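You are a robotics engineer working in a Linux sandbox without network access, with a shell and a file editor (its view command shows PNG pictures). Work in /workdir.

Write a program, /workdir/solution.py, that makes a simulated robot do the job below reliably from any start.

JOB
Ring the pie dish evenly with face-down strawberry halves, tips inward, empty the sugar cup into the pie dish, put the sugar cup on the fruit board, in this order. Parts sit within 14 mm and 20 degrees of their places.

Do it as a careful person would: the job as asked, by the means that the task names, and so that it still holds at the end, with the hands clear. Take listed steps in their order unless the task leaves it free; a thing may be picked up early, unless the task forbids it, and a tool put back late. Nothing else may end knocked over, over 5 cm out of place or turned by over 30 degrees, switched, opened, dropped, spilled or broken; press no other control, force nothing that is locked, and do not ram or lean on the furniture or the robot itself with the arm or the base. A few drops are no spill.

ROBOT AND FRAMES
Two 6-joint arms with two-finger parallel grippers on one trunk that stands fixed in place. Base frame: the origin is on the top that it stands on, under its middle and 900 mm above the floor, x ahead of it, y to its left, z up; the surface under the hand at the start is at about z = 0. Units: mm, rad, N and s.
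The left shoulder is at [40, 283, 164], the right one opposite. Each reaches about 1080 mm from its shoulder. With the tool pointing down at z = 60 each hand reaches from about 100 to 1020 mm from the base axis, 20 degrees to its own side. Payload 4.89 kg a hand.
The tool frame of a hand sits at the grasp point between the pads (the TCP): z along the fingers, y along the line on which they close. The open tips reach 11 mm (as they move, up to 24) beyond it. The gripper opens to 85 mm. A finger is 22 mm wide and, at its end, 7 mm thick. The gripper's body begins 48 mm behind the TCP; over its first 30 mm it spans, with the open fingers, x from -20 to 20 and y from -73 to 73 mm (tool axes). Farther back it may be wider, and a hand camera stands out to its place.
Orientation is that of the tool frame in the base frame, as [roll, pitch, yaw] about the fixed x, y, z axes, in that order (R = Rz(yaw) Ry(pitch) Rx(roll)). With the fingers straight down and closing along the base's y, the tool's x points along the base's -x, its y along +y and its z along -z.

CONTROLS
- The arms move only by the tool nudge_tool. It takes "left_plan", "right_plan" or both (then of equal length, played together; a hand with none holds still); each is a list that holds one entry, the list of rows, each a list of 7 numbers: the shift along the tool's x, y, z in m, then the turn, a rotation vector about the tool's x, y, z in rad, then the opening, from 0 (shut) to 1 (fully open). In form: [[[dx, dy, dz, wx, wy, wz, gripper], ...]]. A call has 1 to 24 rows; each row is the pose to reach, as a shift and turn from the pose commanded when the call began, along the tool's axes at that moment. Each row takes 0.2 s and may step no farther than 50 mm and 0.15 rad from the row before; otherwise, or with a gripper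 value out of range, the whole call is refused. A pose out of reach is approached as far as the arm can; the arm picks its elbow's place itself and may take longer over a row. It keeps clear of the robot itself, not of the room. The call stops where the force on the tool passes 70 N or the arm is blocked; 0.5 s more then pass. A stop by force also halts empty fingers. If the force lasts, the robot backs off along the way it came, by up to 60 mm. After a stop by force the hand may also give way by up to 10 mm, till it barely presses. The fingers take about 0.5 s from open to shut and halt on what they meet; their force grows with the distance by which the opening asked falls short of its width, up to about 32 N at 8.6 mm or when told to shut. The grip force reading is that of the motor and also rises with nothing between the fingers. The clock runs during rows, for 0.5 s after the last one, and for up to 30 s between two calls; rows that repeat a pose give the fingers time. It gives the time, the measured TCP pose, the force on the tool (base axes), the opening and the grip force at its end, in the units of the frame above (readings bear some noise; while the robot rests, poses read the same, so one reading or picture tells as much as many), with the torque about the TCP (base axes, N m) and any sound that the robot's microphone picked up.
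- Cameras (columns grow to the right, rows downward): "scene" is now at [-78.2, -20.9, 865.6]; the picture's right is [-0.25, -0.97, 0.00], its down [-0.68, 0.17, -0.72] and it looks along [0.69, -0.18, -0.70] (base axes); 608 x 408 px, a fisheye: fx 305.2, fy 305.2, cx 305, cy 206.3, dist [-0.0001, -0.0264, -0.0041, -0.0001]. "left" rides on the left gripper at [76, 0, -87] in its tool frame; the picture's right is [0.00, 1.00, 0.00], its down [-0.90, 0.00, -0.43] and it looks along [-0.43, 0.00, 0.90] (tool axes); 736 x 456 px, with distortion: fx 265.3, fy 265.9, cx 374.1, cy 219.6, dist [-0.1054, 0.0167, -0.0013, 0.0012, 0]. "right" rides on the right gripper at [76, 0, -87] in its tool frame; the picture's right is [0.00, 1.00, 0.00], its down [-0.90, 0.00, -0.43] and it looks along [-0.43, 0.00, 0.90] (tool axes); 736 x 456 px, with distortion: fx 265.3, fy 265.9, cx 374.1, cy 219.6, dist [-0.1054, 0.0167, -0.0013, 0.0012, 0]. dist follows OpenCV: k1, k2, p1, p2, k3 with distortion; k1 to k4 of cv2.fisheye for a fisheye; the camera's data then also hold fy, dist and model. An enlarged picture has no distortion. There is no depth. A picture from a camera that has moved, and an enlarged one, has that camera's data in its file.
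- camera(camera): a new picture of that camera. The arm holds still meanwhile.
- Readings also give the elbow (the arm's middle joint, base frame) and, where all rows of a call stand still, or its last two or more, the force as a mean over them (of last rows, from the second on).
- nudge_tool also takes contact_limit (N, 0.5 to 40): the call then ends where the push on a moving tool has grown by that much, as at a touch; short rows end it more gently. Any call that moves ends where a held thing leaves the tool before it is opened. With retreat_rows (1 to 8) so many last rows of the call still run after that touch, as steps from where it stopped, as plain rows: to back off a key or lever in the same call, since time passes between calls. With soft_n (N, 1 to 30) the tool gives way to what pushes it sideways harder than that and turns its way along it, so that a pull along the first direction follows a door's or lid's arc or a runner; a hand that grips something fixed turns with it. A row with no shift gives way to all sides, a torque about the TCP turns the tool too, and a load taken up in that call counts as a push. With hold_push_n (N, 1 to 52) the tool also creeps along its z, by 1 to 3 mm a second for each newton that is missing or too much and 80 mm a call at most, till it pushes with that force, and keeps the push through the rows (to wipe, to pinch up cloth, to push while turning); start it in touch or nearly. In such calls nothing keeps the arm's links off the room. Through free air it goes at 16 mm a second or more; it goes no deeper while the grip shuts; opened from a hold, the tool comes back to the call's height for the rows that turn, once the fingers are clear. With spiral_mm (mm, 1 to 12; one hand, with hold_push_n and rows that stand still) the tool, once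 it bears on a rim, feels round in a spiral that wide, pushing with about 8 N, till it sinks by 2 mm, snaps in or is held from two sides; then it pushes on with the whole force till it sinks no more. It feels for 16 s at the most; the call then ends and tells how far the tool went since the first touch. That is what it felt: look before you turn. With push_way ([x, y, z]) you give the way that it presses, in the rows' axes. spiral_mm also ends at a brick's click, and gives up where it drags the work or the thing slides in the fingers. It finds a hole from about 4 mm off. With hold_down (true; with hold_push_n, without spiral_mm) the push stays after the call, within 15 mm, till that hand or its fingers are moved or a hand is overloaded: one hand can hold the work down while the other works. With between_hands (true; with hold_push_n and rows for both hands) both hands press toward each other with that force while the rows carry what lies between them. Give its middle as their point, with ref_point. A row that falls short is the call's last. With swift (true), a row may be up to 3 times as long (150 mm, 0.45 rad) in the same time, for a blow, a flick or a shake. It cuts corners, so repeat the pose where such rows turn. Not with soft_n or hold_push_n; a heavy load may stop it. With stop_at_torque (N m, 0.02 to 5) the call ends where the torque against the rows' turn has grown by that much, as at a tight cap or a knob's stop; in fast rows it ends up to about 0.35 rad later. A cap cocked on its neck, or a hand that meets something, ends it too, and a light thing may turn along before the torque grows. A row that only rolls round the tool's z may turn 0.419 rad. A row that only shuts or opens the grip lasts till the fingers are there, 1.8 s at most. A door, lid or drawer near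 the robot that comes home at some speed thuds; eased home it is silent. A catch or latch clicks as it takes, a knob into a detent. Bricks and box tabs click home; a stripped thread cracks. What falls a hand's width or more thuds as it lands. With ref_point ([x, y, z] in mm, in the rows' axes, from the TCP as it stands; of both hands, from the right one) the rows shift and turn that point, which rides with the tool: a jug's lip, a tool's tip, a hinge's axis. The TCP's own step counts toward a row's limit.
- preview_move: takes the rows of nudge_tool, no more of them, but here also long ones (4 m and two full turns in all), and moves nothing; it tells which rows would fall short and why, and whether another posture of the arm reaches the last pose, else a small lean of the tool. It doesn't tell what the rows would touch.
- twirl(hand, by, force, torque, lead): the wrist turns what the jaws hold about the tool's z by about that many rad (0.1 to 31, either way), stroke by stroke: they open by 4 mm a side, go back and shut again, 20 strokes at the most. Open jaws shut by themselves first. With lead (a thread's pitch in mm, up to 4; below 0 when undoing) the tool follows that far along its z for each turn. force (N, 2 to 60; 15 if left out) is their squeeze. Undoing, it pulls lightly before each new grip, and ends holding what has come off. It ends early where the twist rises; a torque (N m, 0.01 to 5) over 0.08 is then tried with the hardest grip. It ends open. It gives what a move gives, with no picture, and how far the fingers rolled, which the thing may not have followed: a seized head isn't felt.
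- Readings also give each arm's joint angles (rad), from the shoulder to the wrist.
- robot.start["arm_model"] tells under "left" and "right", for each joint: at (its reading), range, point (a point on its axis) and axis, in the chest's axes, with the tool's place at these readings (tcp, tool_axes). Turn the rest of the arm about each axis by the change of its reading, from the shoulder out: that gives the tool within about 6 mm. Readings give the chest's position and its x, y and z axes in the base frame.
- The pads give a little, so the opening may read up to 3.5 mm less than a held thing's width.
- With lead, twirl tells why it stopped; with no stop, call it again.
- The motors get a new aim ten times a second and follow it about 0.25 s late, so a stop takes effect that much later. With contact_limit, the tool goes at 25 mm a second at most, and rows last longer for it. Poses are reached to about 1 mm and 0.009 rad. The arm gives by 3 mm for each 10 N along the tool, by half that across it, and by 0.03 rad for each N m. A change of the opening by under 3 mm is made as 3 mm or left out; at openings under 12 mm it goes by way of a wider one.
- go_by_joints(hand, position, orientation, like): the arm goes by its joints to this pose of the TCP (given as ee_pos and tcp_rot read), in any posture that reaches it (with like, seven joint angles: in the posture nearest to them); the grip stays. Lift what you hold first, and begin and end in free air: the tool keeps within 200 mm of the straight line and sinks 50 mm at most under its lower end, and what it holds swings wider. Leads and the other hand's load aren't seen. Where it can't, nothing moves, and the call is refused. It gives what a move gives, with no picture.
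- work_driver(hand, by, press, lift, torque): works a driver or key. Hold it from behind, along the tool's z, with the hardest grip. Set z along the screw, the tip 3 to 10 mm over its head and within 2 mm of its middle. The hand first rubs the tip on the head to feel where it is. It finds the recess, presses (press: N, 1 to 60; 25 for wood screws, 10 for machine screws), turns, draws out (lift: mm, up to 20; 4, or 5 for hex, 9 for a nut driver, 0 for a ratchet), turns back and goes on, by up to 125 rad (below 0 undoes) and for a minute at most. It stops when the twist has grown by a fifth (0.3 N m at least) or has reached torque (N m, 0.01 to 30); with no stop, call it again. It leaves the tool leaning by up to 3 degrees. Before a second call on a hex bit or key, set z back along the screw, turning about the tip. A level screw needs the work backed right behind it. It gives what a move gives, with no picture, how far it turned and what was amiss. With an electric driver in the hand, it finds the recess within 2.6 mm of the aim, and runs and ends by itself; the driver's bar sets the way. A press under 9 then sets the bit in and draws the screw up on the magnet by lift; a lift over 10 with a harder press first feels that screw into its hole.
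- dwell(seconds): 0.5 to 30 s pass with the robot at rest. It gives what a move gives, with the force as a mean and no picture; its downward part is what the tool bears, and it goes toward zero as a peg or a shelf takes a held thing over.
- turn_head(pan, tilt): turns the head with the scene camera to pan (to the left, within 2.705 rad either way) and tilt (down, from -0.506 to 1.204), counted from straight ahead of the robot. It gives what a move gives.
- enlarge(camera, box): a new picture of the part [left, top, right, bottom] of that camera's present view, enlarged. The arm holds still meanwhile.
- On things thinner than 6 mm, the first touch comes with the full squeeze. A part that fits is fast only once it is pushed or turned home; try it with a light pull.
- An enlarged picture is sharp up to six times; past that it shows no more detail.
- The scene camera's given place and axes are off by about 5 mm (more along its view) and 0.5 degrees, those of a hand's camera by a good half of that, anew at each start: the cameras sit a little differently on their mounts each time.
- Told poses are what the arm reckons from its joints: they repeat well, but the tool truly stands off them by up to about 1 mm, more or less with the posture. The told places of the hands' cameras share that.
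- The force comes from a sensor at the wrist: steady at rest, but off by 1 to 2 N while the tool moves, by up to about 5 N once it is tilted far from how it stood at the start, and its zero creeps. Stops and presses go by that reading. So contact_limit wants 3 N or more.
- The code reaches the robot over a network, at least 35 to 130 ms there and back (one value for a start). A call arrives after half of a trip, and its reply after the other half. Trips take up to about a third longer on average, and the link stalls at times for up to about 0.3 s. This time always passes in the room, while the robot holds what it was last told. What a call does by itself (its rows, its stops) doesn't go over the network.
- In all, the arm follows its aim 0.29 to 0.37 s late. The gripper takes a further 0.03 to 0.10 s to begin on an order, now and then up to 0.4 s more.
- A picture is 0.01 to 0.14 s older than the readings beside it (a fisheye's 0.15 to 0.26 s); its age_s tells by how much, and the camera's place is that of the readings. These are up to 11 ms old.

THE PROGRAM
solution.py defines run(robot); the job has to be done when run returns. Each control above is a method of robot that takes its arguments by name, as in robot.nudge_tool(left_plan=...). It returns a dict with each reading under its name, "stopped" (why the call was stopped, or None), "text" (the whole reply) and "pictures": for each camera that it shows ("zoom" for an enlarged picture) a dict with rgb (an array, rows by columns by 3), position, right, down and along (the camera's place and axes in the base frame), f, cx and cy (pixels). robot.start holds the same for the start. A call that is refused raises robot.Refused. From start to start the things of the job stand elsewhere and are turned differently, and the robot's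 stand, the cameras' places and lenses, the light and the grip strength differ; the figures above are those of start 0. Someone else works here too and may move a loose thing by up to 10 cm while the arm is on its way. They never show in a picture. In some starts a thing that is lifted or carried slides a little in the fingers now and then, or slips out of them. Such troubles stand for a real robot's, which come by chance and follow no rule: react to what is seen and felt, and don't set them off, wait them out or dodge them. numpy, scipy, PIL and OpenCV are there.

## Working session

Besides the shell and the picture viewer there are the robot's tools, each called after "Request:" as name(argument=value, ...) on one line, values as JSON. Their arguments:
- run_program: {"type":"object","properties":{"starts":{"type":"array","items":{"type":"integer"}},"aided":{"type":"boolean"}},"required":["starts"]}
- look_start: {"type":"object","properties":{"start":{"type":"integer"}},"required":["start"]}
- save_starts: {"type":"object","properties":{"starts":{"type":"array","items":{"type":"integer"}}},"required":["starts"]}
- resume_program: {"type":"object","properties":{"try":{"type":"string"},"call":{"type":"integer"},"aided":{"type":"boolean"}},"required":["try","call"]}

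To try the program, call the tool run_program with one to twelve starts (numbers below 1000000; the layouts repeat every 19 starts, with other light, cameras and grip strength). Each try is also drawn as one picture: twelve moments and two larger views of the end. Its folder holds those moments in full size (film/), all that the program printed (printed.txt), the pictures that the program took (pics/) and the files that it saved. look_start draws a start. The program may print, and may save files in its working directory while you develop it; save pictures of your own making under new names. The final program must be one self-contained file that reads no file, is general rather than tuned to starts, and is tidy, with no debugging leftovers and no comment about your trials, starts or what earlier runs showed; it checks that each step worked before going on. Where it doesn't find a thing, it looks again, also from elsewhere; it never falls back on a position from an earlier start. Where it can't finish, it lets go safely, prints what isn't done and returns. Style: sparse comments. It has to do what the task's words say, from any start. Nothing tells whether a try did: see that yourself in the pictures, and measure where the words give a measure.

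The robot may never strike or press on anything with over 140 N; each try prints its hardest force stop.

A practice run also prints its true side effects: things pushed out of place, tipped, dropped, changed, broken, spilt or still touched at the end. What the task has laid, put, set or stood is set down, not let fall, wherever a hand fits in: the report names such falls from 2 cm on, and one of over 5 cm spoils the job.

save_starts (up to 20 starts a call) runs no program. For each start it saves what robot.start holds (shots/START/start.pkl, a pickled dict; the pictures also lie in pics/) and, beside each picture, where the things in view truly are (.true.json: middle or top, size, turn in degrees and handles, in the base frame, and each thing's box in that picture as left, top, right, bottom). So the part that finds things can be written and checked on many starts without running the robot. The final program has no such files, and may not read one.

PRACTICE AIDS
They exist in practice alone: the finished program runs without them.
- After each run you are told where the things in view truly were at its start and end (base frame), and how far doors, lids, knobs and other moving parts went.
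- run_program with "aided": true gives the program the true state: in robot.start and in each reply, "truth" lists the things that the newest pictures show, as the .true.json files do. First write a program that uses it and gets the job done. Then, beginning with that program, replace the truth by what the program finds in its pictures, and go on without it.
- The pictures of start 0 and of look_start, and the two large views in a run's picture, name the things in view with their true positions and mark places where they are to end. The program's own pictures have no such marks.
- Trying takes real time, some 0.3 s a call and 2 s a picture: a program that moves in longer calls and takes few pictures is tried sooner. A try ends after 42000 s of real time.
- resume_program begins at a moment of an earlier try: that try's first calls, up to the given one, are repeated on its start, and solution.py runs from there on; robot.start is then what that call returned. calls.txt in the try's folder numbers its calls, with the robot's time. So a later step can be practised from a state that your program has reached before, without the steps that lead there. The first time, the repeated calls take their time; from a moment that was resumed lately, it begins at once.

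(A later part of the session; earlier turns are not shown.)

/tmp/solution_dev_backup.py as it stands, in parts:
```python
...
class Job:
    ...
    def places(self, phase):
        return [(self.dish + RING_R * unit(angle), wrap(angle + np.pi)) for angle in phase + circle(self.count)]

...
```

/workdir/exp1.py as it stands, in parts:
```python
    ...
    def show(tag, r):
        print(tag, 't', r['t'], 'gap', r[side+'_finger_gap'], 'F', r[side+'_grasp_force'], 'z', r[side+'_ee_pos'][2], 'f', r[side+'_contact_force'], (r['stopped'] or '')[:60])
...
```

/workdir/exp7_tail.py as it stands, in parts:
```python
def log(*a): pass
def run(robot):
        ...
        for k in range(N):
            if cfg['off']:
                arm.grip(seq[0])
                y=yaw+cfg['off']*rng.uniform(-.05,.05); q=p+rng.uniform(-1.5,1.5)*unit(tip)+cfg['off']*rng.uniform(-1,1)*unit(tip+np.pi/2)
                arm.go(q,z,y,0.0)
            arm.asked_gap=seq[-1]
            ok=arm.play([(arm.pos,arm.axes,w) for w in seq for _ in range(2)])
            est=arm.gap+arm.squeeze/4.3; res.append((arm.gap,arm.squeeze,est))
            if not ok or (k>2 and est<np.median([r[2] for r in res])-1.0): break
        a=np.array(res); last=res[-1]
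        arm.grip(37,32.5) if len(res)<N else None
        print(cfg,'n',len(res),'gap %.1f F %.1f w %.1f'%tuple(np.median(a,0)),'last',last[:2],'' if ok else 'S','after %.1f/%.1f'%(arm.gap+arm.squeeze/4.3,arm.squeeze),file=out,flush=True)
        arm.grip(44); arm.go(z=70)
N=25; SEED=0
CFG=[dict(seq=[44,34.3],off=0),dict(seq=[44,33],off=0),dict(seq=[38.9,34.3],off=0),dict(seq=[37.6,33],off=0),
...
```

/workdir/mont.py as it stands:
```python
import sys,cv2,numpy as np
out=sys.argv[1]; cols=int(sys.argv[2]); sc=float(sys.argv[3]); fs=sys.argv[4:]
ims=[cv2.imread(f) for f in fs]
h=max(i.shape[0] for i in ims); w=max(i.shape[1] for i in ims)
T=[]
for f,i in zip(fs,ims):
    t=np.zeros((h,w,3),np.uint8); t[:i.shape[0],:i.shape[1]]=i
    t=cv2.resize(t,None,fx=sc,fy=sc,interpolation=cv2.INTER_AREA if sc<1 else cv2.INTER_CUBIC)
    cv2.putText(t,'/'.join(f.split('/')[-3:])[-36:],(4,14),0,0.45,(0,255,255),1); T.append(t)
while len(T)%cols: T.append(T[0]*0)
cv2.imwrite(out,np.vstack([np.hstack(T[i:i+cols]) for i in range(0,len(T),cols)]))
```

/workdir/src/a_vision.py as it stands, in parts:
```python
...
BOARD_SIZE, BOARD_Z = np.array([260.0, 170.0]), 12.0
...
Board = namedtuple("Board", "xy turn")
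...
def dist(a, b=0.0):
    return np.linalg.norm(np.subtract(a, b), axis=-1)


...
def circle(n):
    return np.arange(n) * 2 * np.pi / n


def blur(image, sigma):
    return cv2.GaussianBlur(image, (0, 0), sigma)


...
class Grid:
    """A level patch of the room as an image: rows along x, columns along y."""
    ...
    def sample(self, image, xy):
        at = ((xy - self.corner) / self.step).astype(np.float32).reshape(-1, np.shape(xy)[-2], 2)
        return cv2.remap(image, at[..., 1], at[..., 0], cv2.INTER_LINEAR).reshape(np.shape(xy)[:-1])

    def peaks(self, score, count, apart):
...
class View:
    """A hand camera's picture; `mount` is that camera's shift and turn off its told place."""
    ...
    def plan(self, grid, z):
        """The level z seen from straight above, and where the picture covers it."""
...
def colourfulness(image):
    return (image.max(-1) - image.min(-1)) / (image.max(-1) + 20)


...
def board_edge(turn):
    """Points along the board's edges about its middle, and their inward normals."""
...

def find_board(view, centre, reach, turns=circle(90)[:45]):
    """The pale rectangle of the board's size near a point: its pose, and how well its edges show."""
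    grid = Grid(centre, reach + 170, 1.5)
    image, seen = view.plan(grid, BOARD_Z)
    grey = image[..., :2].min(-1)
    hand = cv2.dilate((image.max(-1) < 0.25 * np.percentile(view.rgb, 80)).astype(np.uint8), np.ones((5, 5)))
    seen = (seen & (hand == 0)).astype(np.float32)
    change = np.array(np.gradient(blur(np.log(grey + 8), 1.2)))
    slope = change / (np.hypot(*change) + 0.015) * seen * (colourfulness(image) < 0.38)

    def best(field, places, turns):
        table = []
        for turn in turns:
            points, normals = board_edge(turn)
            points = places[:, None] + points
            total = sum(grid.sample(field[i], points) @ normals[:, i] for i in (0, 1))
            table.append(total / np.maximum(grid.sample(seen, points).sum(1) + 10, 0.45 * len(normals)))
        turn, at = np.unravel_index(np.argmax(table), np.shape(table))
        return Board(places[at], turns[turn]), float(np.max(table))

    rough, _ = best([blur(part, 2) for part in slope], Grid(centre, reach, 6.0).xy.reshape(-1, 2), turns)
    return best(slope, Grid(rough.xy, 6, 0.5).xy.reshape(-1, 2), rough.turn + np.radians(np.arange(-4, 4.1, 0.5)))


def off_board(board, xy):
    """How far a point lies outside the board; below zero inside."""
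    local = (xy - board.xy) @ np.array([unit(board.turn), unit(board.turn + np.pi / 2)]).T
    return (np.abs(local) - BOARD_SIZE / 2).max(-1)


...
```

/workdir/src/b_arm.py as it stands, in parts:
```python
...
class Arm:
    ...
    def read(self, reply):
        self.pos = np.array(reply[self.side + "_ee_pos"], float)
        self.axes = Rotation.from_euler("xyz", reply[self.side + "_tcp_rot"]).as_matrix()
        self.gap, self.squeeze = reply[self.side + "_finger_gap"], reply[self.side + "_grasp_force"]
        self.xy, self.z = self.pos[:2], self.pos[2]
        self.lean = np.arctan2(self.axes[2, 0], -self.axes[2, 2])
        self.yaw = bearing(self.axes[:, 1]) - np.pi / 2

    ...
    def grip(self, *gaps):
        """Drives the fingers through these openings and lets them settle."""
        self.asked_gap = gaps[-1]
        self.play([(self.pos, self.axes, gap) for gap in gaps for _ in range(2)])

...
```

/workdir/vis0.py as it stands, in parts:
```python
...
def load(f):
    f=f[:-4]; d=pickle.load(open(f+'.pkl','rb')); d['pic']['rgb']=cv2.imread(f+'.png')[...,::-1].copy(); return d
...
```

```bash
cd /workdir && for d in runs/015_start*; do sed "s/$/ ${d#runs/015_}/; s/'//g" $d/exp.txt; done | sort
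```

```text
{seq: [37.6, 33], off: 0} n 20 gap 34.9 F 4.0 w 35.8 last (33.6, 2.3) S after 34.4/3.4 start4
{seq: [37.6, 33], off: 0} n 4 gap 34.6 F 3.9 w 35.5 last (33.6, 0.0) S after 33.2/1.3 start2
{seq: [37.6, 33], off: 0} n 8 gap 34.6 F 5.1 w 35.8 last (33.3, 1.4) S after 33.5/0.7 start3
{seq: [38.5, 33], off: 0.7} n 11 gap 34.3 F 4.1 w 35.5 last (33.2, 1.0) S after 33.7/2.2 start2
{seq: [38.5, 33], off: 0.7} n 13 gap 34.9 F 4.4 w 35.9 last (33.2, 6.6) S after 34.9/3.8 start4
{seq: [38.5, 33], off: 0.7} n 3 gap 33.9 F 4.5 w 35.3 last (33.3, 0.0) S after 32.5/1.0 start3
{seq: [38.9, 34.3], off: 0} n 3 gap 35.1 F 3.7 w 36.0 last (34.0, 0.0) S after 32.8/0.2 start4
{seq: [38.9, 34.3], off: 0} n 4 gap 35.0 F 2.9 w 35.8 last (34.6, 0.0) S after 33.3/0.5 start2
{seq: [38.9, 34.3], off: 0} n 7 gap 35.2 F 1.8 w 35.6 last (34.9, 0.0) S after 33.4/0.6 start3
{seq: [44, 33], off: 0} n 1 gap 33.3 F 0.6 w 33.4 last (33.3, 0.6) S after 33.1/2.0 start3
{seq: [44, 33], off: 0} n 12 gap 34.6 F 3.8 w 35.4 last (34.3, 3.3) S after 35.2/5.8 start2
{seq: [44, 33], off: 0} n 25 gap 34.4 F 4.5 w 35.4 last (34.4, 3.8)  after 35.3/3.8 start4
{seq: [44, 33], off: 1} n 1 gap 33.3 F 0.1 w 33.3 last (33.3, 0.1) S after 32.4/0.4 start3
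{seq: [44, 33], off: 1} n 25 gap 34.0 F 4.4 w 35.0 last (34.4, 4.4)  after 35.4/4.4 start4
{seq: [44, 33], off: 1} n 5 gap 34.6 F 3.5 w 35.3 last (33.9, 3.2) S after 34.5/2.7 start2
{seq: [44, 34.3], off: 0} n 2 gap 35.8 F 1.2 w 36.1 last (36.8, 0.1) S after 33.6/1.2 start3
{seq: [44, 34.3], off: 0} n 25 gap 33.9 F 0.1 w 33.9 last (33.9, 0.0)  after 33.9/0.0 start2
{seq: [44, 34.3], off: 0} n 3 gap 35.6 F 3.3 w 36.4 last (36.8, 0.0) S after 32.1/0.0 start4
{seq: [44, 36, 39.3, 33], off: 1} n 1 gap 33.3 F 0.1 w 33.3 last (33.3, 0.1) S after 32.8/1.0 start3
{seq: [44, 36, 39.3, 33], off: 1} n 17 gap 34.9 F 4.9 w 35.9 last (33.2, 0.0) S after 32.3/0.0 start4
{seq: [44, 36, 39.3, 33], off: 1} n 6 gap 34.5 F 4.0 w 35.3 last (32.9, 0.1) S after 32.9/0.0 start2
```

```bash
cd /workdir && python3 - <<'EOF'
s=open('exp7_tail.py').read()
s=s[:s.index('N=25; SEED')]+'''N=40; SEED=1
CFG=[dict(seq=[44,35.6],off=0),dict(seq=[44,35.3],off=0),dict(seq=[44,35.0],off=0),dict(seq=[44,32],off=0),
     dict(seq=[44,31],off=0),dict(seq=[44,30],off=0),dict(seq=[38.5,35.3],off=0)]
'''
s=s.replace("if not ok or (k>2 and est<np.median([r[2] for r in res])-1.0): break","if not ok or est<33.8: break").replace("arm.grip(37,32.5) if len(res)<N else None","arm.grip(37,32.5) if len(res)<N else None")
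s=s.replace("'last',last[:2]","'Fq',np.percentile(a[:,1],[0,25,75,100]).round(1),'last',last[:2]")
open('exp8_tail.py','w').write(s)
EOF
cat src/a_vision.py src/b_arm.py exp8_tail.py > solution.py
```

```text
(no output)
```

Request:
run_program(starts=[4,5,3], aided=true)

```text
start 4: the program ran to its end; ended at 523 s after 305 calls; force stops 0; side effects: none; picture: runs/016_start4/film.png
truly, at the start (base frame, mm): pie dish middle [656.0, -333.0, 20.0], turned 87.0 degrees; strawberry half middle [707.0, -126.0, 21.0], turned 119.0 degrees; strawberry half middle [707.0, -65.0, 21.0], turned -90.0 degrees; strawberry half middle [681.0, -7.0, 21.0], turned 95.0 degrees; strawberry half middle [668.0, 58.0, 21.0], turned 77.0 degrees; strawberry half middle [635.0, -111.0, 21.0], turned -50.0 degrees; strawberry half middle [609.0, -50.0, 21.0], turned 87.0 degrees; strawberry half middle [609.0, 12.0, 21.0], turned -51.0 degrees; sugar cup middle [631.0, -503.0, 17.0], turned 151.0 degrees; fruit board middle [655.0, -43.0, 6.0], turned 102.0 degrees; strawberry top middle [459.0, 81.0, 21.0], turned -116.0 degrees; strawberry top middle [484.0, 81.0, 13.0], turned -98.0 degrees; strawberry top middle [473.0, 137.0, 10.0], turned -101.0 degrees; strawberry top middle [446.0, 109.0, 10.0], turned -96.0 degrees; strawberry top middle [421.0, 79.0, 11.0], turned -111.0 degrees; clamshell lid middle [415.0, 96.0, 13.0], turned to 180.0 degrees (shut 0.0, open 180.0)
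truly, at the end (base frame, mm): pie dish middle [656.0, -333.0, 20.0], turned 87.0 degrees; strawberry half middle [706.0, -127.0, 21.0], turned 117.0 degrees; strawberry half middle [707.0, -65.0, 21.0], turned -90.0 degrees; strawberry half middle [681.0, -8.0, 21.0], turned 97.0 degrees; strawberry half middle [668.0, 57.0, 21.0], turned 78.0 degrees; strawberry half middle [637.0, -111.0, 21.0], turned -53.0 degrees; strawberry half middle [639.0, -55.0, 21.0], turned 86.0 degrees; strawberry half middle [609.0, 12.0, 21.0], turned -52.0 degrees; sugar cup middle [631.0, -503.0, 17.0], turned 151.0 degrees; fruit board middle [655.0, -43.0, 6.0], turned 102.0 degrees; strawberry top middle [484.0, 81.0, 13.0], turned -98.0 degrees; strawberry top middle [459.0, 81.0, 21.0], turned -116.0 degrees; strawberry top middle [473.0, 137.0, 10.0], turned -101.0 degrees; strawberry top middle [446.0, 109.0, 10.0], turned -96.0 degrees; strawberry top middle [421.0, 79.0, 11.0], turned -111.0 degrees; clamshell lid middle [415.0, 96.0, 13.0], turned to 180.0 degrees (shut 0.0, open 180.0)
truly, parts that move: clamshell lid turns from 0 (shut) to 180 (open) degrees: 180 at the start, 180 to 180 on the way, 180 at the end; scraps tub lid turns from 0 (shut) to 108 (open) degrees: -0 at the start, -0 to -0 on the way, -0 at the end; kitchen scale tare button slides from 0 (shut) to 2 (open) mm: -0 at the start, -0 to -0 on the way, -0 at the end

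start 5: the program ran to its end; ended at 581 s after 343 calls; force stops 0; side effects: none; picture: runs/016_start5/film.png
truly, at the start (base frame, mm): pie dish middle [634.0, -135.0, 20.0], turned -57.0 degrees; strawberry half middle [678.0, 95.0, 21.0], turned 114.0 degrees; strawberry half middle [685.0, 156.0, 21.0], turned -96.0 degrees; strawberry half middle [664.0, 216.0, 21.0], turned 90.0 degrees; strawberry half middle [658.0, 282.0, 21.0], turned 71.0 degrees; strawberry half middle [608.0, 117.0, 21.0], turned -56.0 degrees; strawberry half middle [588.0, 180.0, 21.0], turned 81.0 degrees; strawberry half middle [594.0, 243.0, 21.0], turned -57.0 degrees; sugar cup middle [551.0, -323.0, 17.0], turned 100.0 degrees; fruit board middle [635.0, 183.0, 6.0], turned 96.0 degrees; strawberry top middle [434.0, 281.0, 13.0], turned -98.0 degrees; strawberry top middle [409.0, 281.0, 21.0], turned -116.0 degrees; strawberry top middle [423.0, 337.0, 10.0], turned -101.0 degrees; strawberry top middle [396.0, 309.0, 10.0], turned -96.0 degrees; sugar dish middle [385.0, -385.0, 23.0], turned -90.0 degrees; strawberry top middle [371.0, 279.0, 11.0], turned -111.0 degrees
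truly, at the end (base frame, mm): pie dish middle [634.0, -135.0, 20.0], turned -57.0 degrees; strawberry half middle [676.0, 94.0, 21.0], turned 112.0 degrees; strawberry half middle [685.0, 156.0, 21.0], turned -96.0 degrees; strawberry half middle [664.0, 216.0, 21.0], turned 88.0 degrees; strawberry half middle [657.0, 281.0, 21.0], turned 70.0 degrees; strawberry half middle [609.0, 117.0, 21.0], turned -55.0 degrees; strawberry half middle [588.0, 180.0, 21.0], turned 79.0 degrees; strawberry half middle [594.0, 243.0, 21.0], turned -57.0 degrees; sugar cup middle [551.0, -323.0, 17.0], turned 100.0 degrees; fruit board middle [635.0, 183.0, 6.0], turned 96.0 degrees; strawberry top middle [434.0, 281.0, 13.0], turned -98.0 degrees; strawberry top middle [409.0, 281.0, 21.0], turned -116.0 degrees; strawberry top middle [423.0, 337.0, 10.0], turned -101.0 degrees; strawberry top middle [396.0, 309.0, 10.0], turned -96.0 degrees; strawberry top middle [371.0, 279.0, 11.0], turned -111.0 degrees; clamshell lid middle [365.0, 296.0, 13.0], turned to 180.0 degrees (shut 0.0, open 180.0)
truly, parts that move: kitchen scale tare button slides from 0 (shut) to 2 (open) mm: -0 at the start, -0 to -0 on the way, -0 at the end; clamshell lid turns from 0 (shut) to 180 (open) degrees: 180 at the start, 180 to 180 on the way, 180 at the end

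start 3: the program ran to its end; ended at 672 s after 343 calls; force stops 0; side effects: none; picture: runs/016_start3/film.png
truly, at the start (base frame, mm): pie dish middle [691.0, -140.0, 20.0], turned -119.0 degrees; strawberry half middle [594.0, 267.0, 21.0], turned -64.0 degrees; strawberry half middle [591.0, 206.0, 21.0], turned 87.0 degrees; strawberry half middle [614.0, 146.0, 21.0], turned -87.0 degrees; strawberry half middle [623.0, 81.0, 21.0], turned -106.0 degrees; strawberry half middle [665.0, 248.0, 21.0], turned 127.0 degrees; strawberry half middle [688.0, 186.0, 21.0], turned -96.0 degrees; strawberry half middle [685.0, 123.0, 21.0], turned 126.0 degrees; sugar cup middle [676.0, -336.0, 17.0], turned -175.0 degrees; fruit board middle [642.0, 181.0, 6.0], turned -81.0 degrees; strawberry top middle [484.0, 181.0, 13.0], turned -98.0 degrees; strawberry top middle [459.0, 181.0, 21.0], turned -116.0 degrees; strawberry top middle [473.0, 238.0, 10.0], turned -101.0 degrees; strawberry top middle [446.0, 210.0, 10.0], turned -96.0 degrees; strawberry top middle [421.0, 179.0, 11.0], turned -111.0 degrees; strawberry slice middle [385.0, -98.0, 70.0], turned -155.0 degrees
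truly, at the end (base frame, mm): pie dish middle [691.0, -140.0, 20.0], turned -119.0 degrees; strawberry half middle [594.0, 266.0, 21.0], turned -67.0 degrees; strawberry half middle [590.0, 207.0, 21.0], turned 84.0 degrees; strawberry half middle [614.0, 145.0, 21.0], turned -88.0 degrees; strawberry half middle [624.0, 81.0, 21.0], turned -107.0 degrees; strawberry half middle [664.0, 248.0, 21.0], turned 124.0 degrees; strawberry half middle [688.0, 186.0, 21.0], turned -96.0 degrees; strawberry half middle [685.0, 124.0, 21.0], turned 126.0 degrees; sugar cup middle [676.0, -336.0, 17.0], turned -175.0 degrees; fruit board middle [642.0, 181.0, 6.0], turned -81.0 degrees; strawberry top middle [484.0, 181.0, 13.0], turned -98.0 degrees; strawberry top middle [459.0, 181.0, 21.0], turned -116.0 degrees; strawberry top middle [473.0, 238.0, 10.0], turned -101.0 degrees; strawberry top middle [446.0, 210.0, 10.0], turned -96.0 degrees; strawberry top middle [421.0, 179.0, 11.0], turned -111.0 degrees; clamshell lid middle [415.0, 196.0, 13.0], turned to 180.0 degrees (shut 0.0, open 180.0)
truly, parts that move: clamshell lid turns from 0 (shut) to 180 (open) degrees: 180 at the start, 180 to 180 on the way, 180 at the end
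```

```bash
cd /workdir && for d in runs/016_start*; do sed "s/$/ ${d#runs/016_}/; s/'//g" $d/exp.txt; done | sort
```

```text
{seq: [38.5, 35.3], off: 0} n 40 gap 35.5 F 0.2 w 35.6 Fq [0.  0.1 0.6 1.4] last (35.5, 0.1)  after 35.5/0.1 start5
{seq: [38.5, 35.3], off: 0} n 40 gap 35.6 F 0.8 w 35.9 Fq [0.1 0.5 1.1 1.8] last (35.5, 0.2)  after 35.5/0.2 start3
{seq: [38.5, 35.3], off: 0} n 40 gap 36.0 F 0.6 w 36.0 Fq [0.  0.1 1.2 2.3] last (36.0, 1.2)  after 36.3/1.2 start4
{seq: [44, 30], off: 0} n 40 gap 32.6 F 11.4 w 35.2 Fq [10.5 11.  11.7 13.9] last (32.6, 10.9)  after 35.1/10.9 start3
{seq: [44, 30], off: 0} n 40 gap 33.6 F 12.6 w 36.5 Fq [11.4 12.3 13.  14.1] last (33.6, 12.2)  after 36.4/12.2 start4
{seq: [44, 30], off: 0} n 40 gap 33.6 F 8.9 w 35.7 Fq [ 8.   8.7  9.1 10.1] last (33.9, 10.1)  after 36.2/10.1 start5
{seq: [44, 31], off: 0} n 40 gap 33.6 F 11.3 w 36.3 Fq [10.3 11.1 11.6 12.2] last (33.6, 11.2)  after 36.2/11.2 start3
{seq: [44, 31], off: 0} n 40 gap 33.9 F 6.2 w 35.3 Fq [5.2 6.  6.8 7.8] last (33.9, 6.1)  after 35.3/6.1 start5
{seq: [44, 31], off: 0} n 40 gap 34.0 F 10.1 w 36.2 Fq [ 8.2  9.1 11.  11.8] last (34.0, 8.6)  after 36.0/8.6 start4
{seq: [44, 32], off: 0} n 1 gap 31.6 F 0.0 w 31.6 Fq [0. 0. 0. 0.] last (31.6, 0.0)  after 32.8/0.1 start4
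{seq: [44, 32], off: 0} n 40 gap 33.9 F 5.5 w 35.2 Fq [3.5 4.9 5.8 6.7] last (34.6, 3.6)  after 35.4/3.6 start5
{seq: [44, 32], off: 0} n 40 gap 33.9 F 8.3 w 35.8 Fq [7.  7.8 8.8 9.9] last (33.9, 8.0)  after 35.8/8.0 start3
{seq: [44, 35.0], off: 0} n 40 gap 35.5 F 0.8 w 35.6 Fq [0.2 0.6 1.1 1.8] last (35.5, 0.2)  after 35.5/0.2 start5
{seq: [44, 35.0], off: 0} n 40 gap 35.5 F 1.0 w 35.8 Fq [0.  0.7 1.3 2.2] last (35.8, 0.5)  after 35.9/0.5 start3
{seq: [44, 35.0], off: 0} n 40 gap 35.6 F 1.3 w 35.9 Fq [0.1 0.9 2.2 5.9] last (35.6, 2.6)  after 36.2/2.6 start4
{seq: [44, 35.3], off: 0} n 40 gap 35.5 F 0.6 w 35.8 Fq [0.  0.2 0.9 1.8] last (35.8, 0.9)  after 36.0/0.9 start3
{seq: [44, 35.3], off: 0} n 40 gap 35.6 F 0.4 w 36.0 Fq [0.  0.2 0.9 1.8] last (36.0, 0.4)  after 36.1/0.4 start4
{seq: [44, 35.3], off: 0} n 40 gap 35.8 F 1.0 w 35.9 Fq [0.1 0.6 1.2 1.8] last (35.8, 0.3)  after 35.9/0.3 start5
{seq: [44, 35.6], off: 0} n 40 gap 35.8 F 0.1 w 35.8 Fq [0.  0.  0.1 0.6] last (35.8, 0.1)  after 35.8/0.1 start5
{seq: [44, 35.6], off: 0} n 40 gap 35.8 F 0.1 w 35.8 Fq [0.  0.1 0.3 1.2] last (35.5, 0.1)  after 35.5/0.1 start3
{seq: [44, 35.6], off: 0} n 40 gap 36.0 F 0.0 w 36.0 Fq [0.  0.  0.1 0.3] last (36.0, 0.0)  after 36.0/0.0 start4
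```

```bash
cd /workdir && python3 - <<'EOF'
s=open('exp8_tail.py').read()
s=s[:s.index('N=40; SEED')]+'''N=30; SEED=2
CFG=[dict(seq=[47,w],off=1) for w in (32.5,32,31.6,31.6,31.2,31.2,30.6)]
'''
open('exp9_tail.py','w').write(s)
EOF
cat src/a_vision.py src/b_arm.py exp9_tail.py > solution.py
```

```text
(no output)
```

Request:
run_program(starts=[2,6,8,4], aided=true)

```text
start 2: the program ran to its end; ended at 876 s after 640 calls; force stops 0; side effects: none; picture: runs/017_start2/film.png
truly, at the start (base frame, mm): pie dish middle [670.0, -65.0, 20.0], turned 147.0 degrees; strawberry half middle [624.0, 346.0, 21.0], turned -70.0 degrees; strawberry half middle [613.0, 285.0, 21.0], turned 81.0 degrees; strawberry half middle [630.0, 224.0, 21.0], turned -94.0 degrees; strawberry half middle [632.0, 157.0, 21.0], turned -113.0 degrees; strawberry half middle [692.0, 319.0, 21.0], turned 121.0 degrees; strawberry half middle [708.0, 255.0, 21.0], turned -102.0 degrees; strawberry half middle [698.0, 193.0, 21.0], turned 119.0 degrees; sugar cup middle [629.0, -306.0, 17.0], turned 166.0 degrees; fruit board middle [661.0, 255.0, 6.0], turned -87.0 degrees; strawberry slice middle [385.0, -48.0, 70.0], turned -155.0 degrees; strawberry slice middle [383.0, -73.0, 54.0], turned -47.0 degrees; strawberry slice middle [394.0, -34.0, 60.0], turned 86.0 degrees; strawberry slice middle [372.0, -55.0, 60.0], turned 126.0 degrees; strawberry slice middle [366.0, -78.0, 55.0], turned -32.0 degrees; strawberry slice middle [393.0, -56.0, 48.0], turned -38.0 degrees
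truly, at the end (base frame, mm): pie dish middle [670.0, -65.0, 20.0], turned 147.0 degrees; strawberry half middle [626.0, 345.0, 21.0], turned -69.0 degrees; strawberry half middle [610.0, 285.0, 21.0], turned 82.0 degrees; strawberry half middle [631.0, 224.0, 21.0], turned -95.0 degrees; strawberry half middle [635.0, 157.0, 21.0], turned -112.0 degrees; strawberry half middle [691.0, 318.0, 21.0], turned 122.0 degrees; strawberry half middle [710.0, 256.0, 21.0], turned -102.0 degrees; strawberry half middle [695.0, 191.0, 21.0], turned 121.0 degrees; sugar cup middle [629.0, -306.0, 17.0], turned 166.0 degrees; fruit board middle [661.0, 255.0, 6.0], turned -87.0 degrees; strawberry top middle [484.0, 231.0, 13.0], turned -98.0 degrees; strawberry top middle [459.0, 231.0, 21.0], turned -116.0 degrees; strawberry top middle [473.0, 287.0, 10.0], turned -101.0 degrees; strawberry top middle [446.0, 259.0, 10.0], turned -96.0 degrees; strawberry top middle [421.0, 229.0, 11.0], turned -111.0 degrees; clamshell lid middle [415.0, 246.0, 13.0], turned to 180.0 degrees (shut 0.0, open 180.0)
truly, parts that move: kitchen scale tare button slides from 0 (shut) to 2 (open) mm: -0 at the start, -0 to -0 on the way, -0 at the end; clamshell lid turns from 0 (shut) to 180 (open) degrees: 180 at the start, 180 to 180 on the way, 180 at the end

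start 6: the program ran to its end; ended at 834 s after 607 calls; force stops 0; side effects: none; picture: runs/017_start6/film.png
truly, at the start (base frame, mm): pie dish middle [658.0, -254.0, 20.0], turned -74.0 degrees; strawberry half middle [687.0, -55.0, 21.0], turned 108.0 degrees; strawberry half middle [700.0, 5.0, 21.0], turned -102.0 degrees; strawberry half middle [686.0, 67.0, 21.0], turned 84.0 degrees; strawberry half middle [686.0, 134.0, 21.0], turned 65.0 degrees; strawberry half middle [620.0, -26.0, 21.0], turned -62.0 degrees; strawberry half middle [606.0, 39.0, 21.0], turned 76.0 degrees; strawberry half middle [619.0, 101.0, 21.0], turned -63.0 degrees; sugar cup middle [634.0, -477.0, 17.0], turned -141.0 degrees; fruit board middle [653.0, 38.0, 6.0], turned 90.0 degrees; strawberry slice middle [385.0, -148.0, 70.0], turned -155.0 degrees; strawberry slice middle [383.0, -173.0, 54.0], turned -47.0 degrees; strawberry slice middle [366.0, -178.0, 55.0], turned -32.0 degrees; strawberry slice middle [372.0, -155.0, 60.0], turned 126.0 degrees; strawberry slice middle [394.0, -134.0, 60.0], turned 86.0 degrees; strawberry slice middle [393.0, -156.0, 48.0], turned -38.0 degrees
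truly, at the end (base frame, mm): pie dish middle [658.0, -254.0, 20.0], turned -74.0 degrees; strawberry half middle [685.0, -56.0, 21.0], turned 109.0 degrees; strawberry half middle [701.0, 4.0, 21.0], turned -101.0 degrees; strawberry half middle [683.0, 66.0, 21.0], turned 84.0 degrees; strawberry half middle [656.0, 133.0, 21.0], turned 65.0 degrees; strawberry half middle [621.0, -25.0, 21.0], turned -62.0 degrees; strawberry half middle [604.0, 40.0, 21.0], turned 77.0 degrees; strawberry half middle [621.0, 102.0, 21.0], turned -62.0 degrees; sugar cup middle [634.0, -477.0, 17.0], turned -141.0 degrees; fruit board middle [653.0, 37.0, 6.0], turned 90.0 degrees; strawberry top middle [484.0, 131.0, 13.0], turned -98.0 degrees; strawberry top middle [459.0, 131.0, 21.0], turned -116.0 degrees; strawberry top middle [473.0, 187.0, 10.0], turned -101.0 degrees; strawberry top middle [446.0, 159.0, 10.0], turned -96.0 degrees; strawberry top middle [421.0, 129.0, 11.0], turned -111.0 degrees; clamshell lid middle [415.0, 146.0, 13.0], turned to 180.0 degrees (shut 0.0, open 180.0)
truly, parts that move: clamshell lid turns from 0 (shut) to 180 (open) degrees: 180 at the start, 180 to 180 on the way, 180 at the end

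start 8: the program ran to its end; ended at 872 s after 693 calls; force stops 0; side effects: none; picture: runs/017_start8/film.png
truly, at the start (base frame, mm): pie dish middle [663.0, -99.0, 20.0], turned 84.0 degrees; strawberry half middle [670.0, 89.0, 21.0], turned 84.0 degrees; strawberry half middle [706.0, 139.0, 21.0], turned -125.0 degrees; strawberry half middle [718.0, 202.0, 21.0], turned 60.0 degrees; strawberry half middle [745.0, 262.0, 21.0], turned 41.0 degrees; strawberry half middle [621.0, 143.0, 21.0], turned -85.0 degrees; strawberry half middle [634.0, 208.0, 21.0], turned 52.0 degrees; strawberry half middle [670.0, 259.0, 21.0], turned -87.0 degrees; sugar cup middle [623.0, -281.0, 17.0], turned -47.0 degrees; fruit board middle [676.0, 187.0, 6.0], turned 67.0 degrees; strawberry slice middle [385.0, -48.0, 70.0], turned -155.0 degrees; strawberry slice middle [383.0, -73.0, 54.0], turned -47.0 degrees; strawberry slice middle [366.0, -78.0, 55.0], turned -32.0 degrees; strawberry slice middle [372.0, -55.0, 60.0], turned 126.0 degrees; strawberry middle [448.0, 356.0, 15.0], turned 76.0 degrees; strawberry top middle [459.0, 231.0, 21.0], turned -116.0 degrees
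truly, at the end (base frame, mm): pie dish middle [663.0, -99.0, 20.0], turned 84.0 degrees; strawberry half middle [666.0, 89.0, 21.0], turned 85.0 degrees; strawberry half middle [708.0, 139.0, 21.0], turned -126.0 degrees; strawberry half middle [718.0, 203.0, 21.0], turned 59.0 degrees; strawberry half middle [744.0, 263.0, 21.0], turned 41.0 degrees; strawberry half middle [622.0, 142.0, 21.0], turned -85.0 degrees; strawberry half middle [633.0, 209.0, 21.0], turned 53.0 degrees; strawberry half middle [671.0, 260.0, 21.0], turned -86.0 degrees; sugar cup middle [623.0, -281.0, 17.0], turned -47.0 degrees; fruit board middle [676.0, 187.0, 6.0], turned 67.0 degrees; strawberry top middle [484.0, 231.0, 13.0], turned -98.0 degrees; strawberry top middle [473.0, 287.0, 10.0], turned -101.0 degrees; strawberry top middle [459.0, 231.0, 21.0], turned -116.0 degrees; strawberry top middle [446.0, 259.0, 10.0], turned -96.0 degrees; strawberry middle [448.0, 356.0, 15.0], turned 76.0 degrees; strawberry top middle [421.0, 229.0, 11.0], turned -111.0 degrees
truly, parts that move: kitchen scale tare button slides from 0 (shut) to 2 (open) mm: -0 at the start, -0 to -0 on the way, -0 at the end; clamshell lid turns from 0 (shut) to 180 (open) degrees: 180 at the start, 180 to 180 on the way, 180 at the end

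start 4: the program ran to its end; ended at 902 s after 693 calls; force stops 0; side effects: none; picture: runs/017_start4/film.png
truly, at the start (base frame, mm): pie dish middle [656.0, -333.0, 20.0], turned 87.0 degrees; strawberry half middle [707.0, -126.0, 21.0], turned 119.0 degrees; strawberry half middle [707.0, -65.0, 21.0], turned -90.0 degrees; strawberry half middle [681.0, -7.0, 21.0], turned 95.0 degrees; strawberry half middle [668.0, 58.0, 21.0], turned 77.0 degrees; strawberry half middle [635.0, -111.0, 21.0], turned -50.0 degrees; strawberry half middle [609.0, -50.0, 21.0], turned 87.0 degrees; strawberry half middle [609.0, 12.0, 21.0], turned -51.0 degrees; sugar cup middle [631.0, -503.0, 17.0], turned 151.0 degrees; fruit board middle [655.0, -43.0, 6.0], turned 102.0 degrees; strawberry top middle [459.0, 81.0, 21.0], turned -116.0 degrees; strawberry top middle [484.0, 81.0, 13.0], turned -98.0 degrees; strawberry top middle [473.0, 137.0, 10.0], turned -101.0 degrees; strawberry top middle [446.0, 109.0, 10.0], turned -96.0 degrees; strawberry top middle [421.0, 79.0, 11.0], turned -111.0 degrees; clamshell lid middle [415.0, 96.0, 13.0], turned to 180.0 degrees (shut 0.0, open 180.0)
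truly, at the end (base frame, mm): pie dish middle [656.0, -333.0, 20.0], turned 87.0 degrees; strawberry half middle [704.0, -129.0, 21.0], turned 120.0 degrees; strawberry half middle [709.0, -65.0, 21.0], turned -90.0 degrees; strawberry half middle [679.0, -8.0, 21.0], turned 96.0 degrees; strawberry half middle [666.0, 60.0, 21.0], turned 78.0 degrees; strawberry half middle [636.0, -111.0, 21.0], turned -49.0 degrees; strawberry half middle [606.0, -50.0, 21.0], turned 89.0 degrees; strawberry half middle [611.0, 13.0, 21.0], turned -50.0 degrees; sugar cup middle [631.0, -503.0, 17.0], turned 151.0 degrees; fruit board middle [655.0, -43.0, 6.0], turned 102.0 degrees; strawberry top middle [484.0, 81.0, 13.0], turned -98.0 degrees; strawberry top middle [459.0, 81.0, 21.0], turned -116.0 degrees; strawberry top middle [473.0, 137.0, 10.0], turned -101.0 degrees; strawberry top middle [446.0, 109.0, 10.0], turned -96.0 degrees; strawberry top middle [421.0, 79.0, 11.0], turned -111.0 degrees; clamshell lid middle [415.0, 96.0, 13.0], turned to 180.0 degrees (shut 0.0, open 180.0)
truly, parts that move: clamshell lid turns from 0 (shut) to 180 (open) degrees: 180 at the start, 180 to 180 on the way, 180 at the end; scraps tub lid turns from 0 (shut) to 108 (open) degrees: -0 at the start, -0 to -0 on the way, -0 at the end; kitchen scale tare button slides from 0 (shut) to 2 (open) mm: -0 at the start, -0 to -0 on the way, -0 at the end
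```

```bash
cd /workdir && for d in runs/017_start*; do sed "s/$/ ${d#runs/017_}/; s/'//g" $d/exp.txt; done | sort
```

```text
{seq: [47, 30.6], off: 1} n 1 gap 30.4 F 0.0 w 30.4 Fq [0. 0. 0. 0.] last (30.4, 0.0)  after 32.3/0.1 start6
{seq: [47, 30.6], off: 1} n 30 gap 33.6 F 9.5 w 35.8 Fq [ 8.5  9.  10.3 11.7] last (33.6, 9.0)  after 35.7/9.0 start2
{seq: [47, 30.6], off: 1} n 30 gap 33.9 F 8.6 w 35.9 Fq [ 7.6  8.3  9.  10. ] last (33.9, 8.7)  after 35.9/8.7 start8
{seq: [47, 30.6], off: 1} n 30 gap 34.0 F 11.4 w 36.6 Fq [10.4 10.9 12.  14.6] last (34.0, 13.7)  after 37.2/13.7 start4
{seq: [47, 31.2], off: 1} n 30 gap 33.9 F 6.7 w 35.5 Fq [5.3 6.  7.1 8.1] last (33.9, 7.6)  after 35.7/7.6 start8
{seq: [47, 31.2], off: 1} n 30 gap 33.9 F 6.7 w 35.6 Fq [4.9 6.1 7.2 8.4] last (33.9, 5.6)  after 35.2/5.6 start8
{seq: [47, 31.2], off: 1} n 30 gap 33.9 F 7.3 w 35.6 Fq [6.2 7.  7.9 9.5] last (33.9, 7.4)  after 35.6/7.4 start2
{seq: [47, 31.2], off: 1} n 30 gap 33.9 F 8.2 w 35.7 Fq [6.4 7.2 9.1 9.5] last (33.9, 7.3)  after 35.6/7.3 start2
{seq: [47, 31.2], off: 1} n 30 gap 34.0 F 7.0 w 35.7 Fq [6.  6.5 7.4 8.2] last (34.0, 7.6)  after 35.8/7.6 start6
{seq: [47, 31.2], off: 1} n 30 gap 34.0 F 7.2 w 35.8 Fq [5.6 6.4 7.9 8.7] last (34.0, 8.2)  after 35.9/8.2 start6
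{seq: [47, 31.2], off: 1} n 30 gap 34.0 F 8.6 w 36.0 Fq [ 7.2  7.9  9.7 11.5] last (34.0, 10.8)  after 36.5/10.8 start4
{seq: [47, 31.2], off: 1} n 30 gap 34.0 F 9.4 w 36.3 Fq [ 7.5  8.5 10.7 12.2] last (34.4, 9.8)  after 36.7/9.8 start4
{seq: [47, 31.6], off: 1} n 30 gap 33.9 F 6.8 w 35.5 Fq [5.6 6.2 7.  8.5] last (33.9, 6.2)  after 35.3/6.2 start2
{seq: [47, 31.6], off: 1} n 30 gap 33.9 F 7.0 w 35.6 Fq [5.9 6.5 7.3 8.6] last (33.9, 7.0)  after 35.5/7.0 start2
{seq: [47, 31.6], off: 1} n 30 gap 34.0 F 8.3 w 35.9 Fq [ 6.6  7.9  8.7 10.3] last (34.0, 8.1)  after 35.9/8.1 start4
{seq: [47, 31.6], off: 1} n 30 gap 34.0 F 8.4 w 36.0 Fq [7.  7.9 8.8 9.7] last (34.4, 8.2)  after 36.3/8.2 start4
{seq: [47, 31.6], off: 1} n 30 gap 34.4 F 5.7 w 35.7 Fq [4.6 5.4 6.3 7.3] last (34.4, 6.9)  after 36.0/6.9 start8
{seq: [47, 31.6], off: 1} n 30 gap 34.4 F 5.9 w 35.7 Fq [4.7 5.7 6.3 6.8] last (34.4, 6.2)  after 35.8/6.2 start8
{seq: [47, 31.6], off: 1} n 30 gap 34.4 F 6.3 w 35.8 Fq [4.4 6.  6.6 7.6] last (34.4, 6.6)  after 35.9/6.6 start6
{seq: [47, 31.6], off: 1} n 30 gap 34.4 F 6.4 w 35.8 Fq [5.3 6.  6.6 7.9] last (34.0, 5.9)  after 35.4/5.9 start6
{seq: [47, 32.5], off: 1} n 12 gap 34.3 F 4.6 w 35.4 Fq [0.4 4.4 5.1 6. ] last (32.9, 0.4) S after 33.0/0.6 start2
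{seq: [47, 32.5], off: 1} n 30 gap 34.0 F 5.2 w 35.3 Fq [4.  4.2 5.9 7.5] last (33.6, 4.2)  after 34.6/4.2 start4
{seq: [47, 32.5], off: 1} n 30 gap 34.5 F 5.1 w 35.8 Fq [4.  4.8 5.9 6.8] last (34.4, 5.1)  after 35.6/5.1 start8
{seq: [47, 32.5], off: 1} n 30 gap 34.9 F 5.2 w 35.8 Fq [3.8 4.4 5.8 6.9] last (34.9, 5.0)  after 36.1/5.0 start6
{seq: [47, 32], off: 1} n 30 gap 33.9 F 6.3 w 35.6 Fq [5.3 5.8 6.7 7.4] last (33.9, 6.6)  after 35.4/6.6 start2
{seq: [47, 32], off: 1} n 30 gap 34.4 F 5.8 w 35.7 Fq [4.6 5.4 6.5 7.7] last (33.9, 5.2)  after 35.1/5.2 start8
{seq: [47, 32], off: 1} n 30 gap 34.4 F 6.3 w 35.9 Fq [4.8 5.6 6.5 7.6] last (34.4, 5.9)  after 35.8/5.9 start6
{seq: [47, 32], off: 1} n 30 gap 34.4 F 7.5 w 36.2 Fq [6.6 7.1 7.8 8.8] last (34.4, 8.2)  after 36.3/8.2 start4
```

```bash
cd /workdir && python3 mont.py /tmp/m.png 2 1.0 runs/008_start1/p005_board.png runs/008_start1/p000_survey.png runs/008_start1/p004_dish.png runs/008_start7/p029_board.png; cat vis0.py | head -30; cat t1.py
```

```text
import numpy as np, cv2, pickle, glob
def load(f):
    f=f[:-4]; d=pickle.load(open(f+'.pkl','rb')); d['pic']['rgb']=cv2.imread(f+'.png')[...,::-1].copy(); return d
def project(p,X):
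    v=(np.asarray(X,float)-p['position'])@np.array([p['right'],p['down'],p['along']]).T
    x,y=v[...,0]/v[...,2],v[...,1]/v[...,2]
    if 'dist' in p:
        k1,k2,p1,p2,k3=p['dist']; r=x*x+y*y; s=1+k1*r+k2*r*r
        x,y=x*s+2*p1*x*y+p2*(r+2*x*x),y*s+p1*(r+2*y*y)+2*p2*x*y
    return np.stack([p['f']*x+p['cx'],p.get('fy',p['f'])*y+p['cy']],-1)
def rect(p,c,z,half,res,yaw=0):
    a=np.arange(-half,half,res); U,V=np.meshgrid(a,a,indexing='ij')
    X=np.stack([c[0]+U*np.cos(yaw)-V*np.sin(yaw),c[1]+U*np.sin(yaw)+V*np.cos(yaw),U*0+z],-1)
    m=project(p,X).astype('f4'); return cv2.remap(p['rgb'],m[...,0],m[...,1],cv2.INTER_LINEAR)
import sys,pickle,json,time
exec(open('src/a_vision.py').read())
def truth(s):
    th={}
    for c in ['scene','left','right']:
        for t in json.load(open(f'shots/{s}/pics/000_{c}.true.json'))['things']: th[(t['name'],tuple(t['centre']))]=t
    return list(th.values())
for s in range(19):
    d=pickle.load(open(f'shots/{s}/start.pkl','rb')); T=truth(s)
    V=[View(d['pictures'][c],np.zeros(6)) for c in('left','right')]
    t0=time.time()
    g=Grid([600,-50],[330,750],1.5); L=[]
    for name,R,z,w in (('pie dish',99,38,1.8),('sugar cup',22,34,1.8)):
        vs=[rim_votes(v,g,R,z,w) for v in V]
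        sc=sum(blur(v[0],1.0) for v in vs)/np.maximum(sum(v[1] for v in vs),1)
        c=[t for t in T if t['name']==name][0]['centre'][:2]
        L.append(' '.join(f'{dist(p,c):.0f}:{v:.2f}' for p,v in g.peaks(sc,3,25)))
    H=[t for t in T if t['name']=='strawberry half']; o=[];b=[]
    for r in red_outlines(V[0]):
        h=fit_half(V[0],r,12); t=min(H,key=lambda t:dist(t['centre'][:2],h.xy))
        if dist(t['centre'][:2],h.xy)<20: o.append((abs(np.degrees(wrap(h.tip-np.radians(t['yaw']+90)))),h.misfit))
        else: b.append(h.misfit)
    print(s,' | '.join(L),'|',len(o),np.max(o,0).round(1),round(min(b),1),round(time.time()-t0,1))
```

View /tmp/m.png

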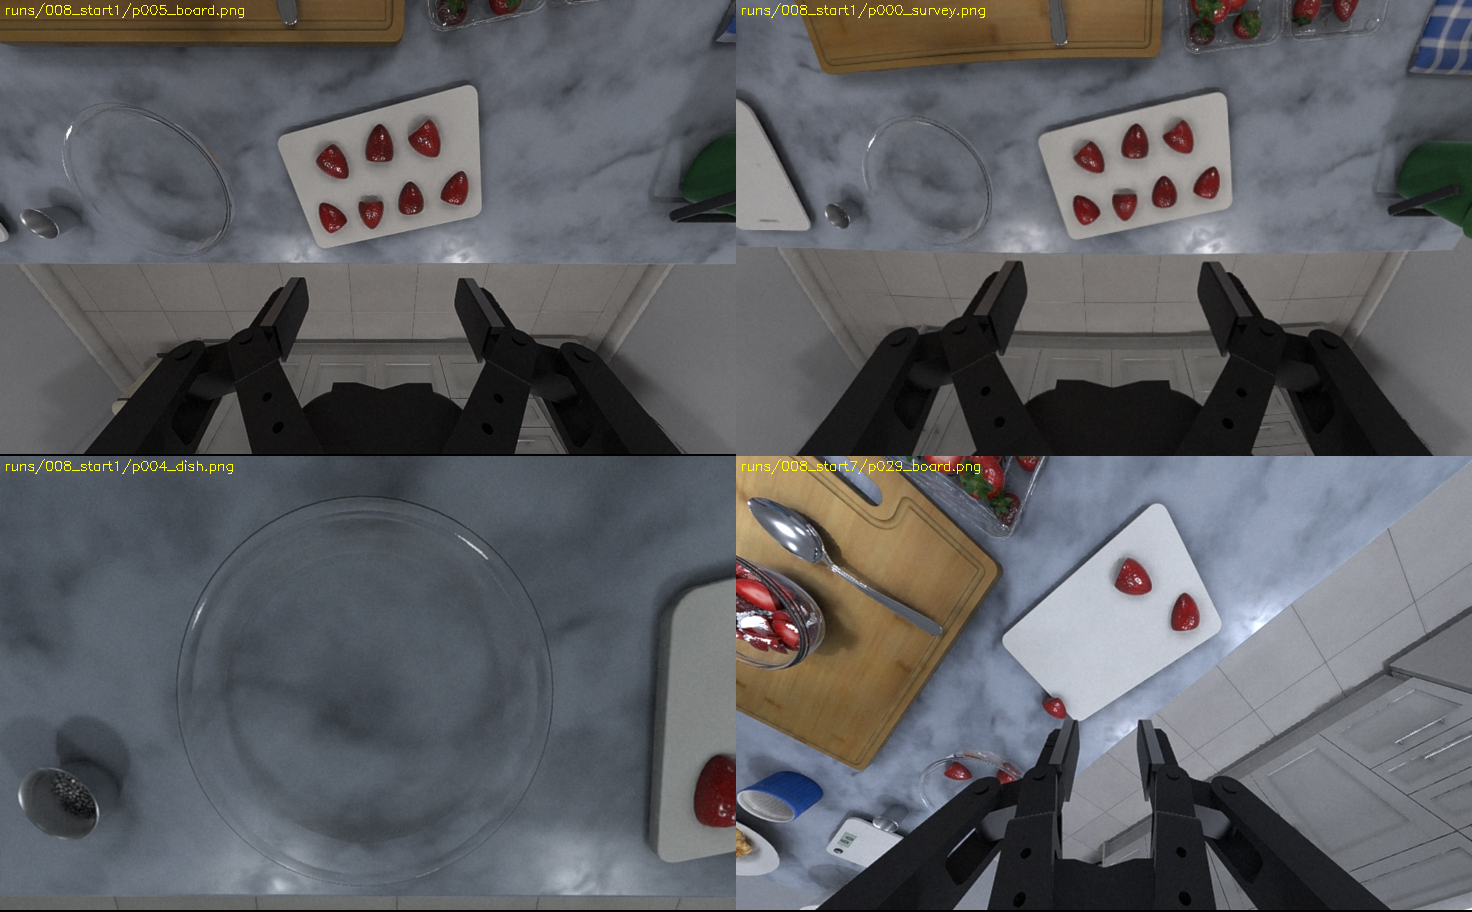

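```bash
cd /workdir && python3 - <<'EOF'
s=open('src/a_vision.py').read()
a=s.index('def find_board'); b=s.index('def off_board')
s=s[:a]+'''def find_board(view, centre, reach, turns=circle(90)[:45]):
    """The pale rectangle of the board's size near a point: its pose, and how well its edges show."""
    grid = Grid(centre, reach + 170, 1.5)
    image, seen = view.plan(grid, BOARD_Z)
    hand = cv2.dilate((image.max(-1) < 0.25 * np.percentile(view.rgb, 80)).astype(np.uint8), np.ones((5, 5)))
    seen = (seen & (hand == 0)).astype(np.float32)
    pale = np.log(image[..., :2].min(-1) + 8)
    plain = seen * (colourfulness(image) < 0.38)

    def best(sigma, places, turns, count):
        change = sigma * np.array(np.gradient(blur(pale, sigma)))
        slope = change / (np.hypot(*change) + 0.018) * plain
        table = []
        for turn in turns:
            points, normals = board_edge(turn)
            points = places.xy.reshape(-1, 1, 2) + points
            total = sum(grid.sample(slope[i], points) @ normals[:, i] for i in (0, 1))
            table.append(total / np.maximum(grid.sample(seen, points).sum(1) + 10, 0.45 * len(normals)))
        table = np.reshape(table, (-1, *places.shape))
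        return [(Board(xy, turns[table[:, dist(places.xy, xy) == 0].argmax()]), score)
                for xy, score in places.peaks(table.max(0), count, 20)]

    return max((best(1.2, Grid(rough.xy, 8, 0.5), rough.turn + np.radians(np.arange(-4, 4.1, 0.5)), 1)[0]
                for rough, _ in best(3.5, Grid(centre, reach, 5.0), turns, 3)), key=lambda found: found[1])


'''+s[b:]
open('src/a_vision.py','w').write(s)
EOF
cat > t2.py <<'EOF'
import glob,time,re
from vis0 import load
exec(open('src/a_vision.py').read())
rng=np.random.default_rng(0)
for d in sorted(glob.glob('runs/00[78]_start*')):
    res=[]
    fs=sorted(glob.glob(d+'/*_board.png'))[:4]+sorted(glob.glob(d+'/p000_survey.png'))+sorted(glob.glob(d+'/p002_survey.png'))
    for f in fs:
        D=load(f); T=[t for t in D['truth'] or [] if t['name']=='fruit board']
        if not T or D['zoom']: continue
        c=np.array(T[0]['centre'][:2]); t0=time.time()
        b,sc=find_board(View(D['pic'],np.zeros(6)),c+rng.uniform(-40,40,2),130)
        res.append(f"{f.split('_')[-1][0]}{dist(b.xy,c):.0f}:{sc:.2f}")
    print(d,' '.join(res),round(time.time()-t0,1))
EOF
python3 t2.py
```

```text
runs/007_start0 s5:0.85 s6:0.80 1.2
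runs/007_start4 s5:0.80 s5:0.81 1.1
runs/008_start1 s1:0.78 s8:0.82 1.1
runs/008_start2 s3:0.84 s5:0.81 1.1
runs/008_start3 s3:0.85 s13:0.79 1.1
runs/008_start4 s5:0.80 s6:0.81 1.1
runs/008_start5 s2:0.75 s2:0.82 1.1
runs/008_start6 s3:0.84 s8:0.83 1.1
runs/008_start7 s5:0.85 s3:0.81 1.1
runs/008_start8 s3:0.81 s10:0.76 1.1
```

```bash
cd /workdir && sed -i "s/if not T or D\['zoom'\]: continue/if not T: continue/; s/f.split('_')\[-1\]\[0\]/f.split('_')[-1][:1]/" t2.py && python3 t2.py
```

```text
runs/007_start0 b6:0.84 b6:0.82 b4:0.86 s6:0.85 s6:0.81 1.1
runs/007_start4 b15:0.32 s5:0.80 s5:0.81 1.0
runs/008_start1 b3:0.67 b2:0.65 b4:0.71 b2:0.67 s1:0.78 s9:0.82 1.1
runs/008_start2 b3:0.85 b3:0.85 b4:0.86 s4:0.84 s5:0.81 1.1
runs/008_start3 b2:0.86 b3:0.56 s3:0.85 s13:0.79 1.2
runs/008_start4 b5:0.85 b4:0.85 b5:0.86 s5:0.80 s5:0.81 1.1
runs/008_start5 b2:0.68 b3:0.72 s2:0.75 s1:0.82 1.1
runs/008_start6 b2:0.84 b7:0.84 b6:0.84 s4:0.84 s8:0.83 1.1
runs/008_start7 b6:0.83 b5:0.84 b5:0.82 b6:0.83 s5:0.85 s3:0.81 1.0
runs/008_start8 b3:0.84 b3:0.86 b2:0.85 s3:0.81 s10:0.76 1.1
```

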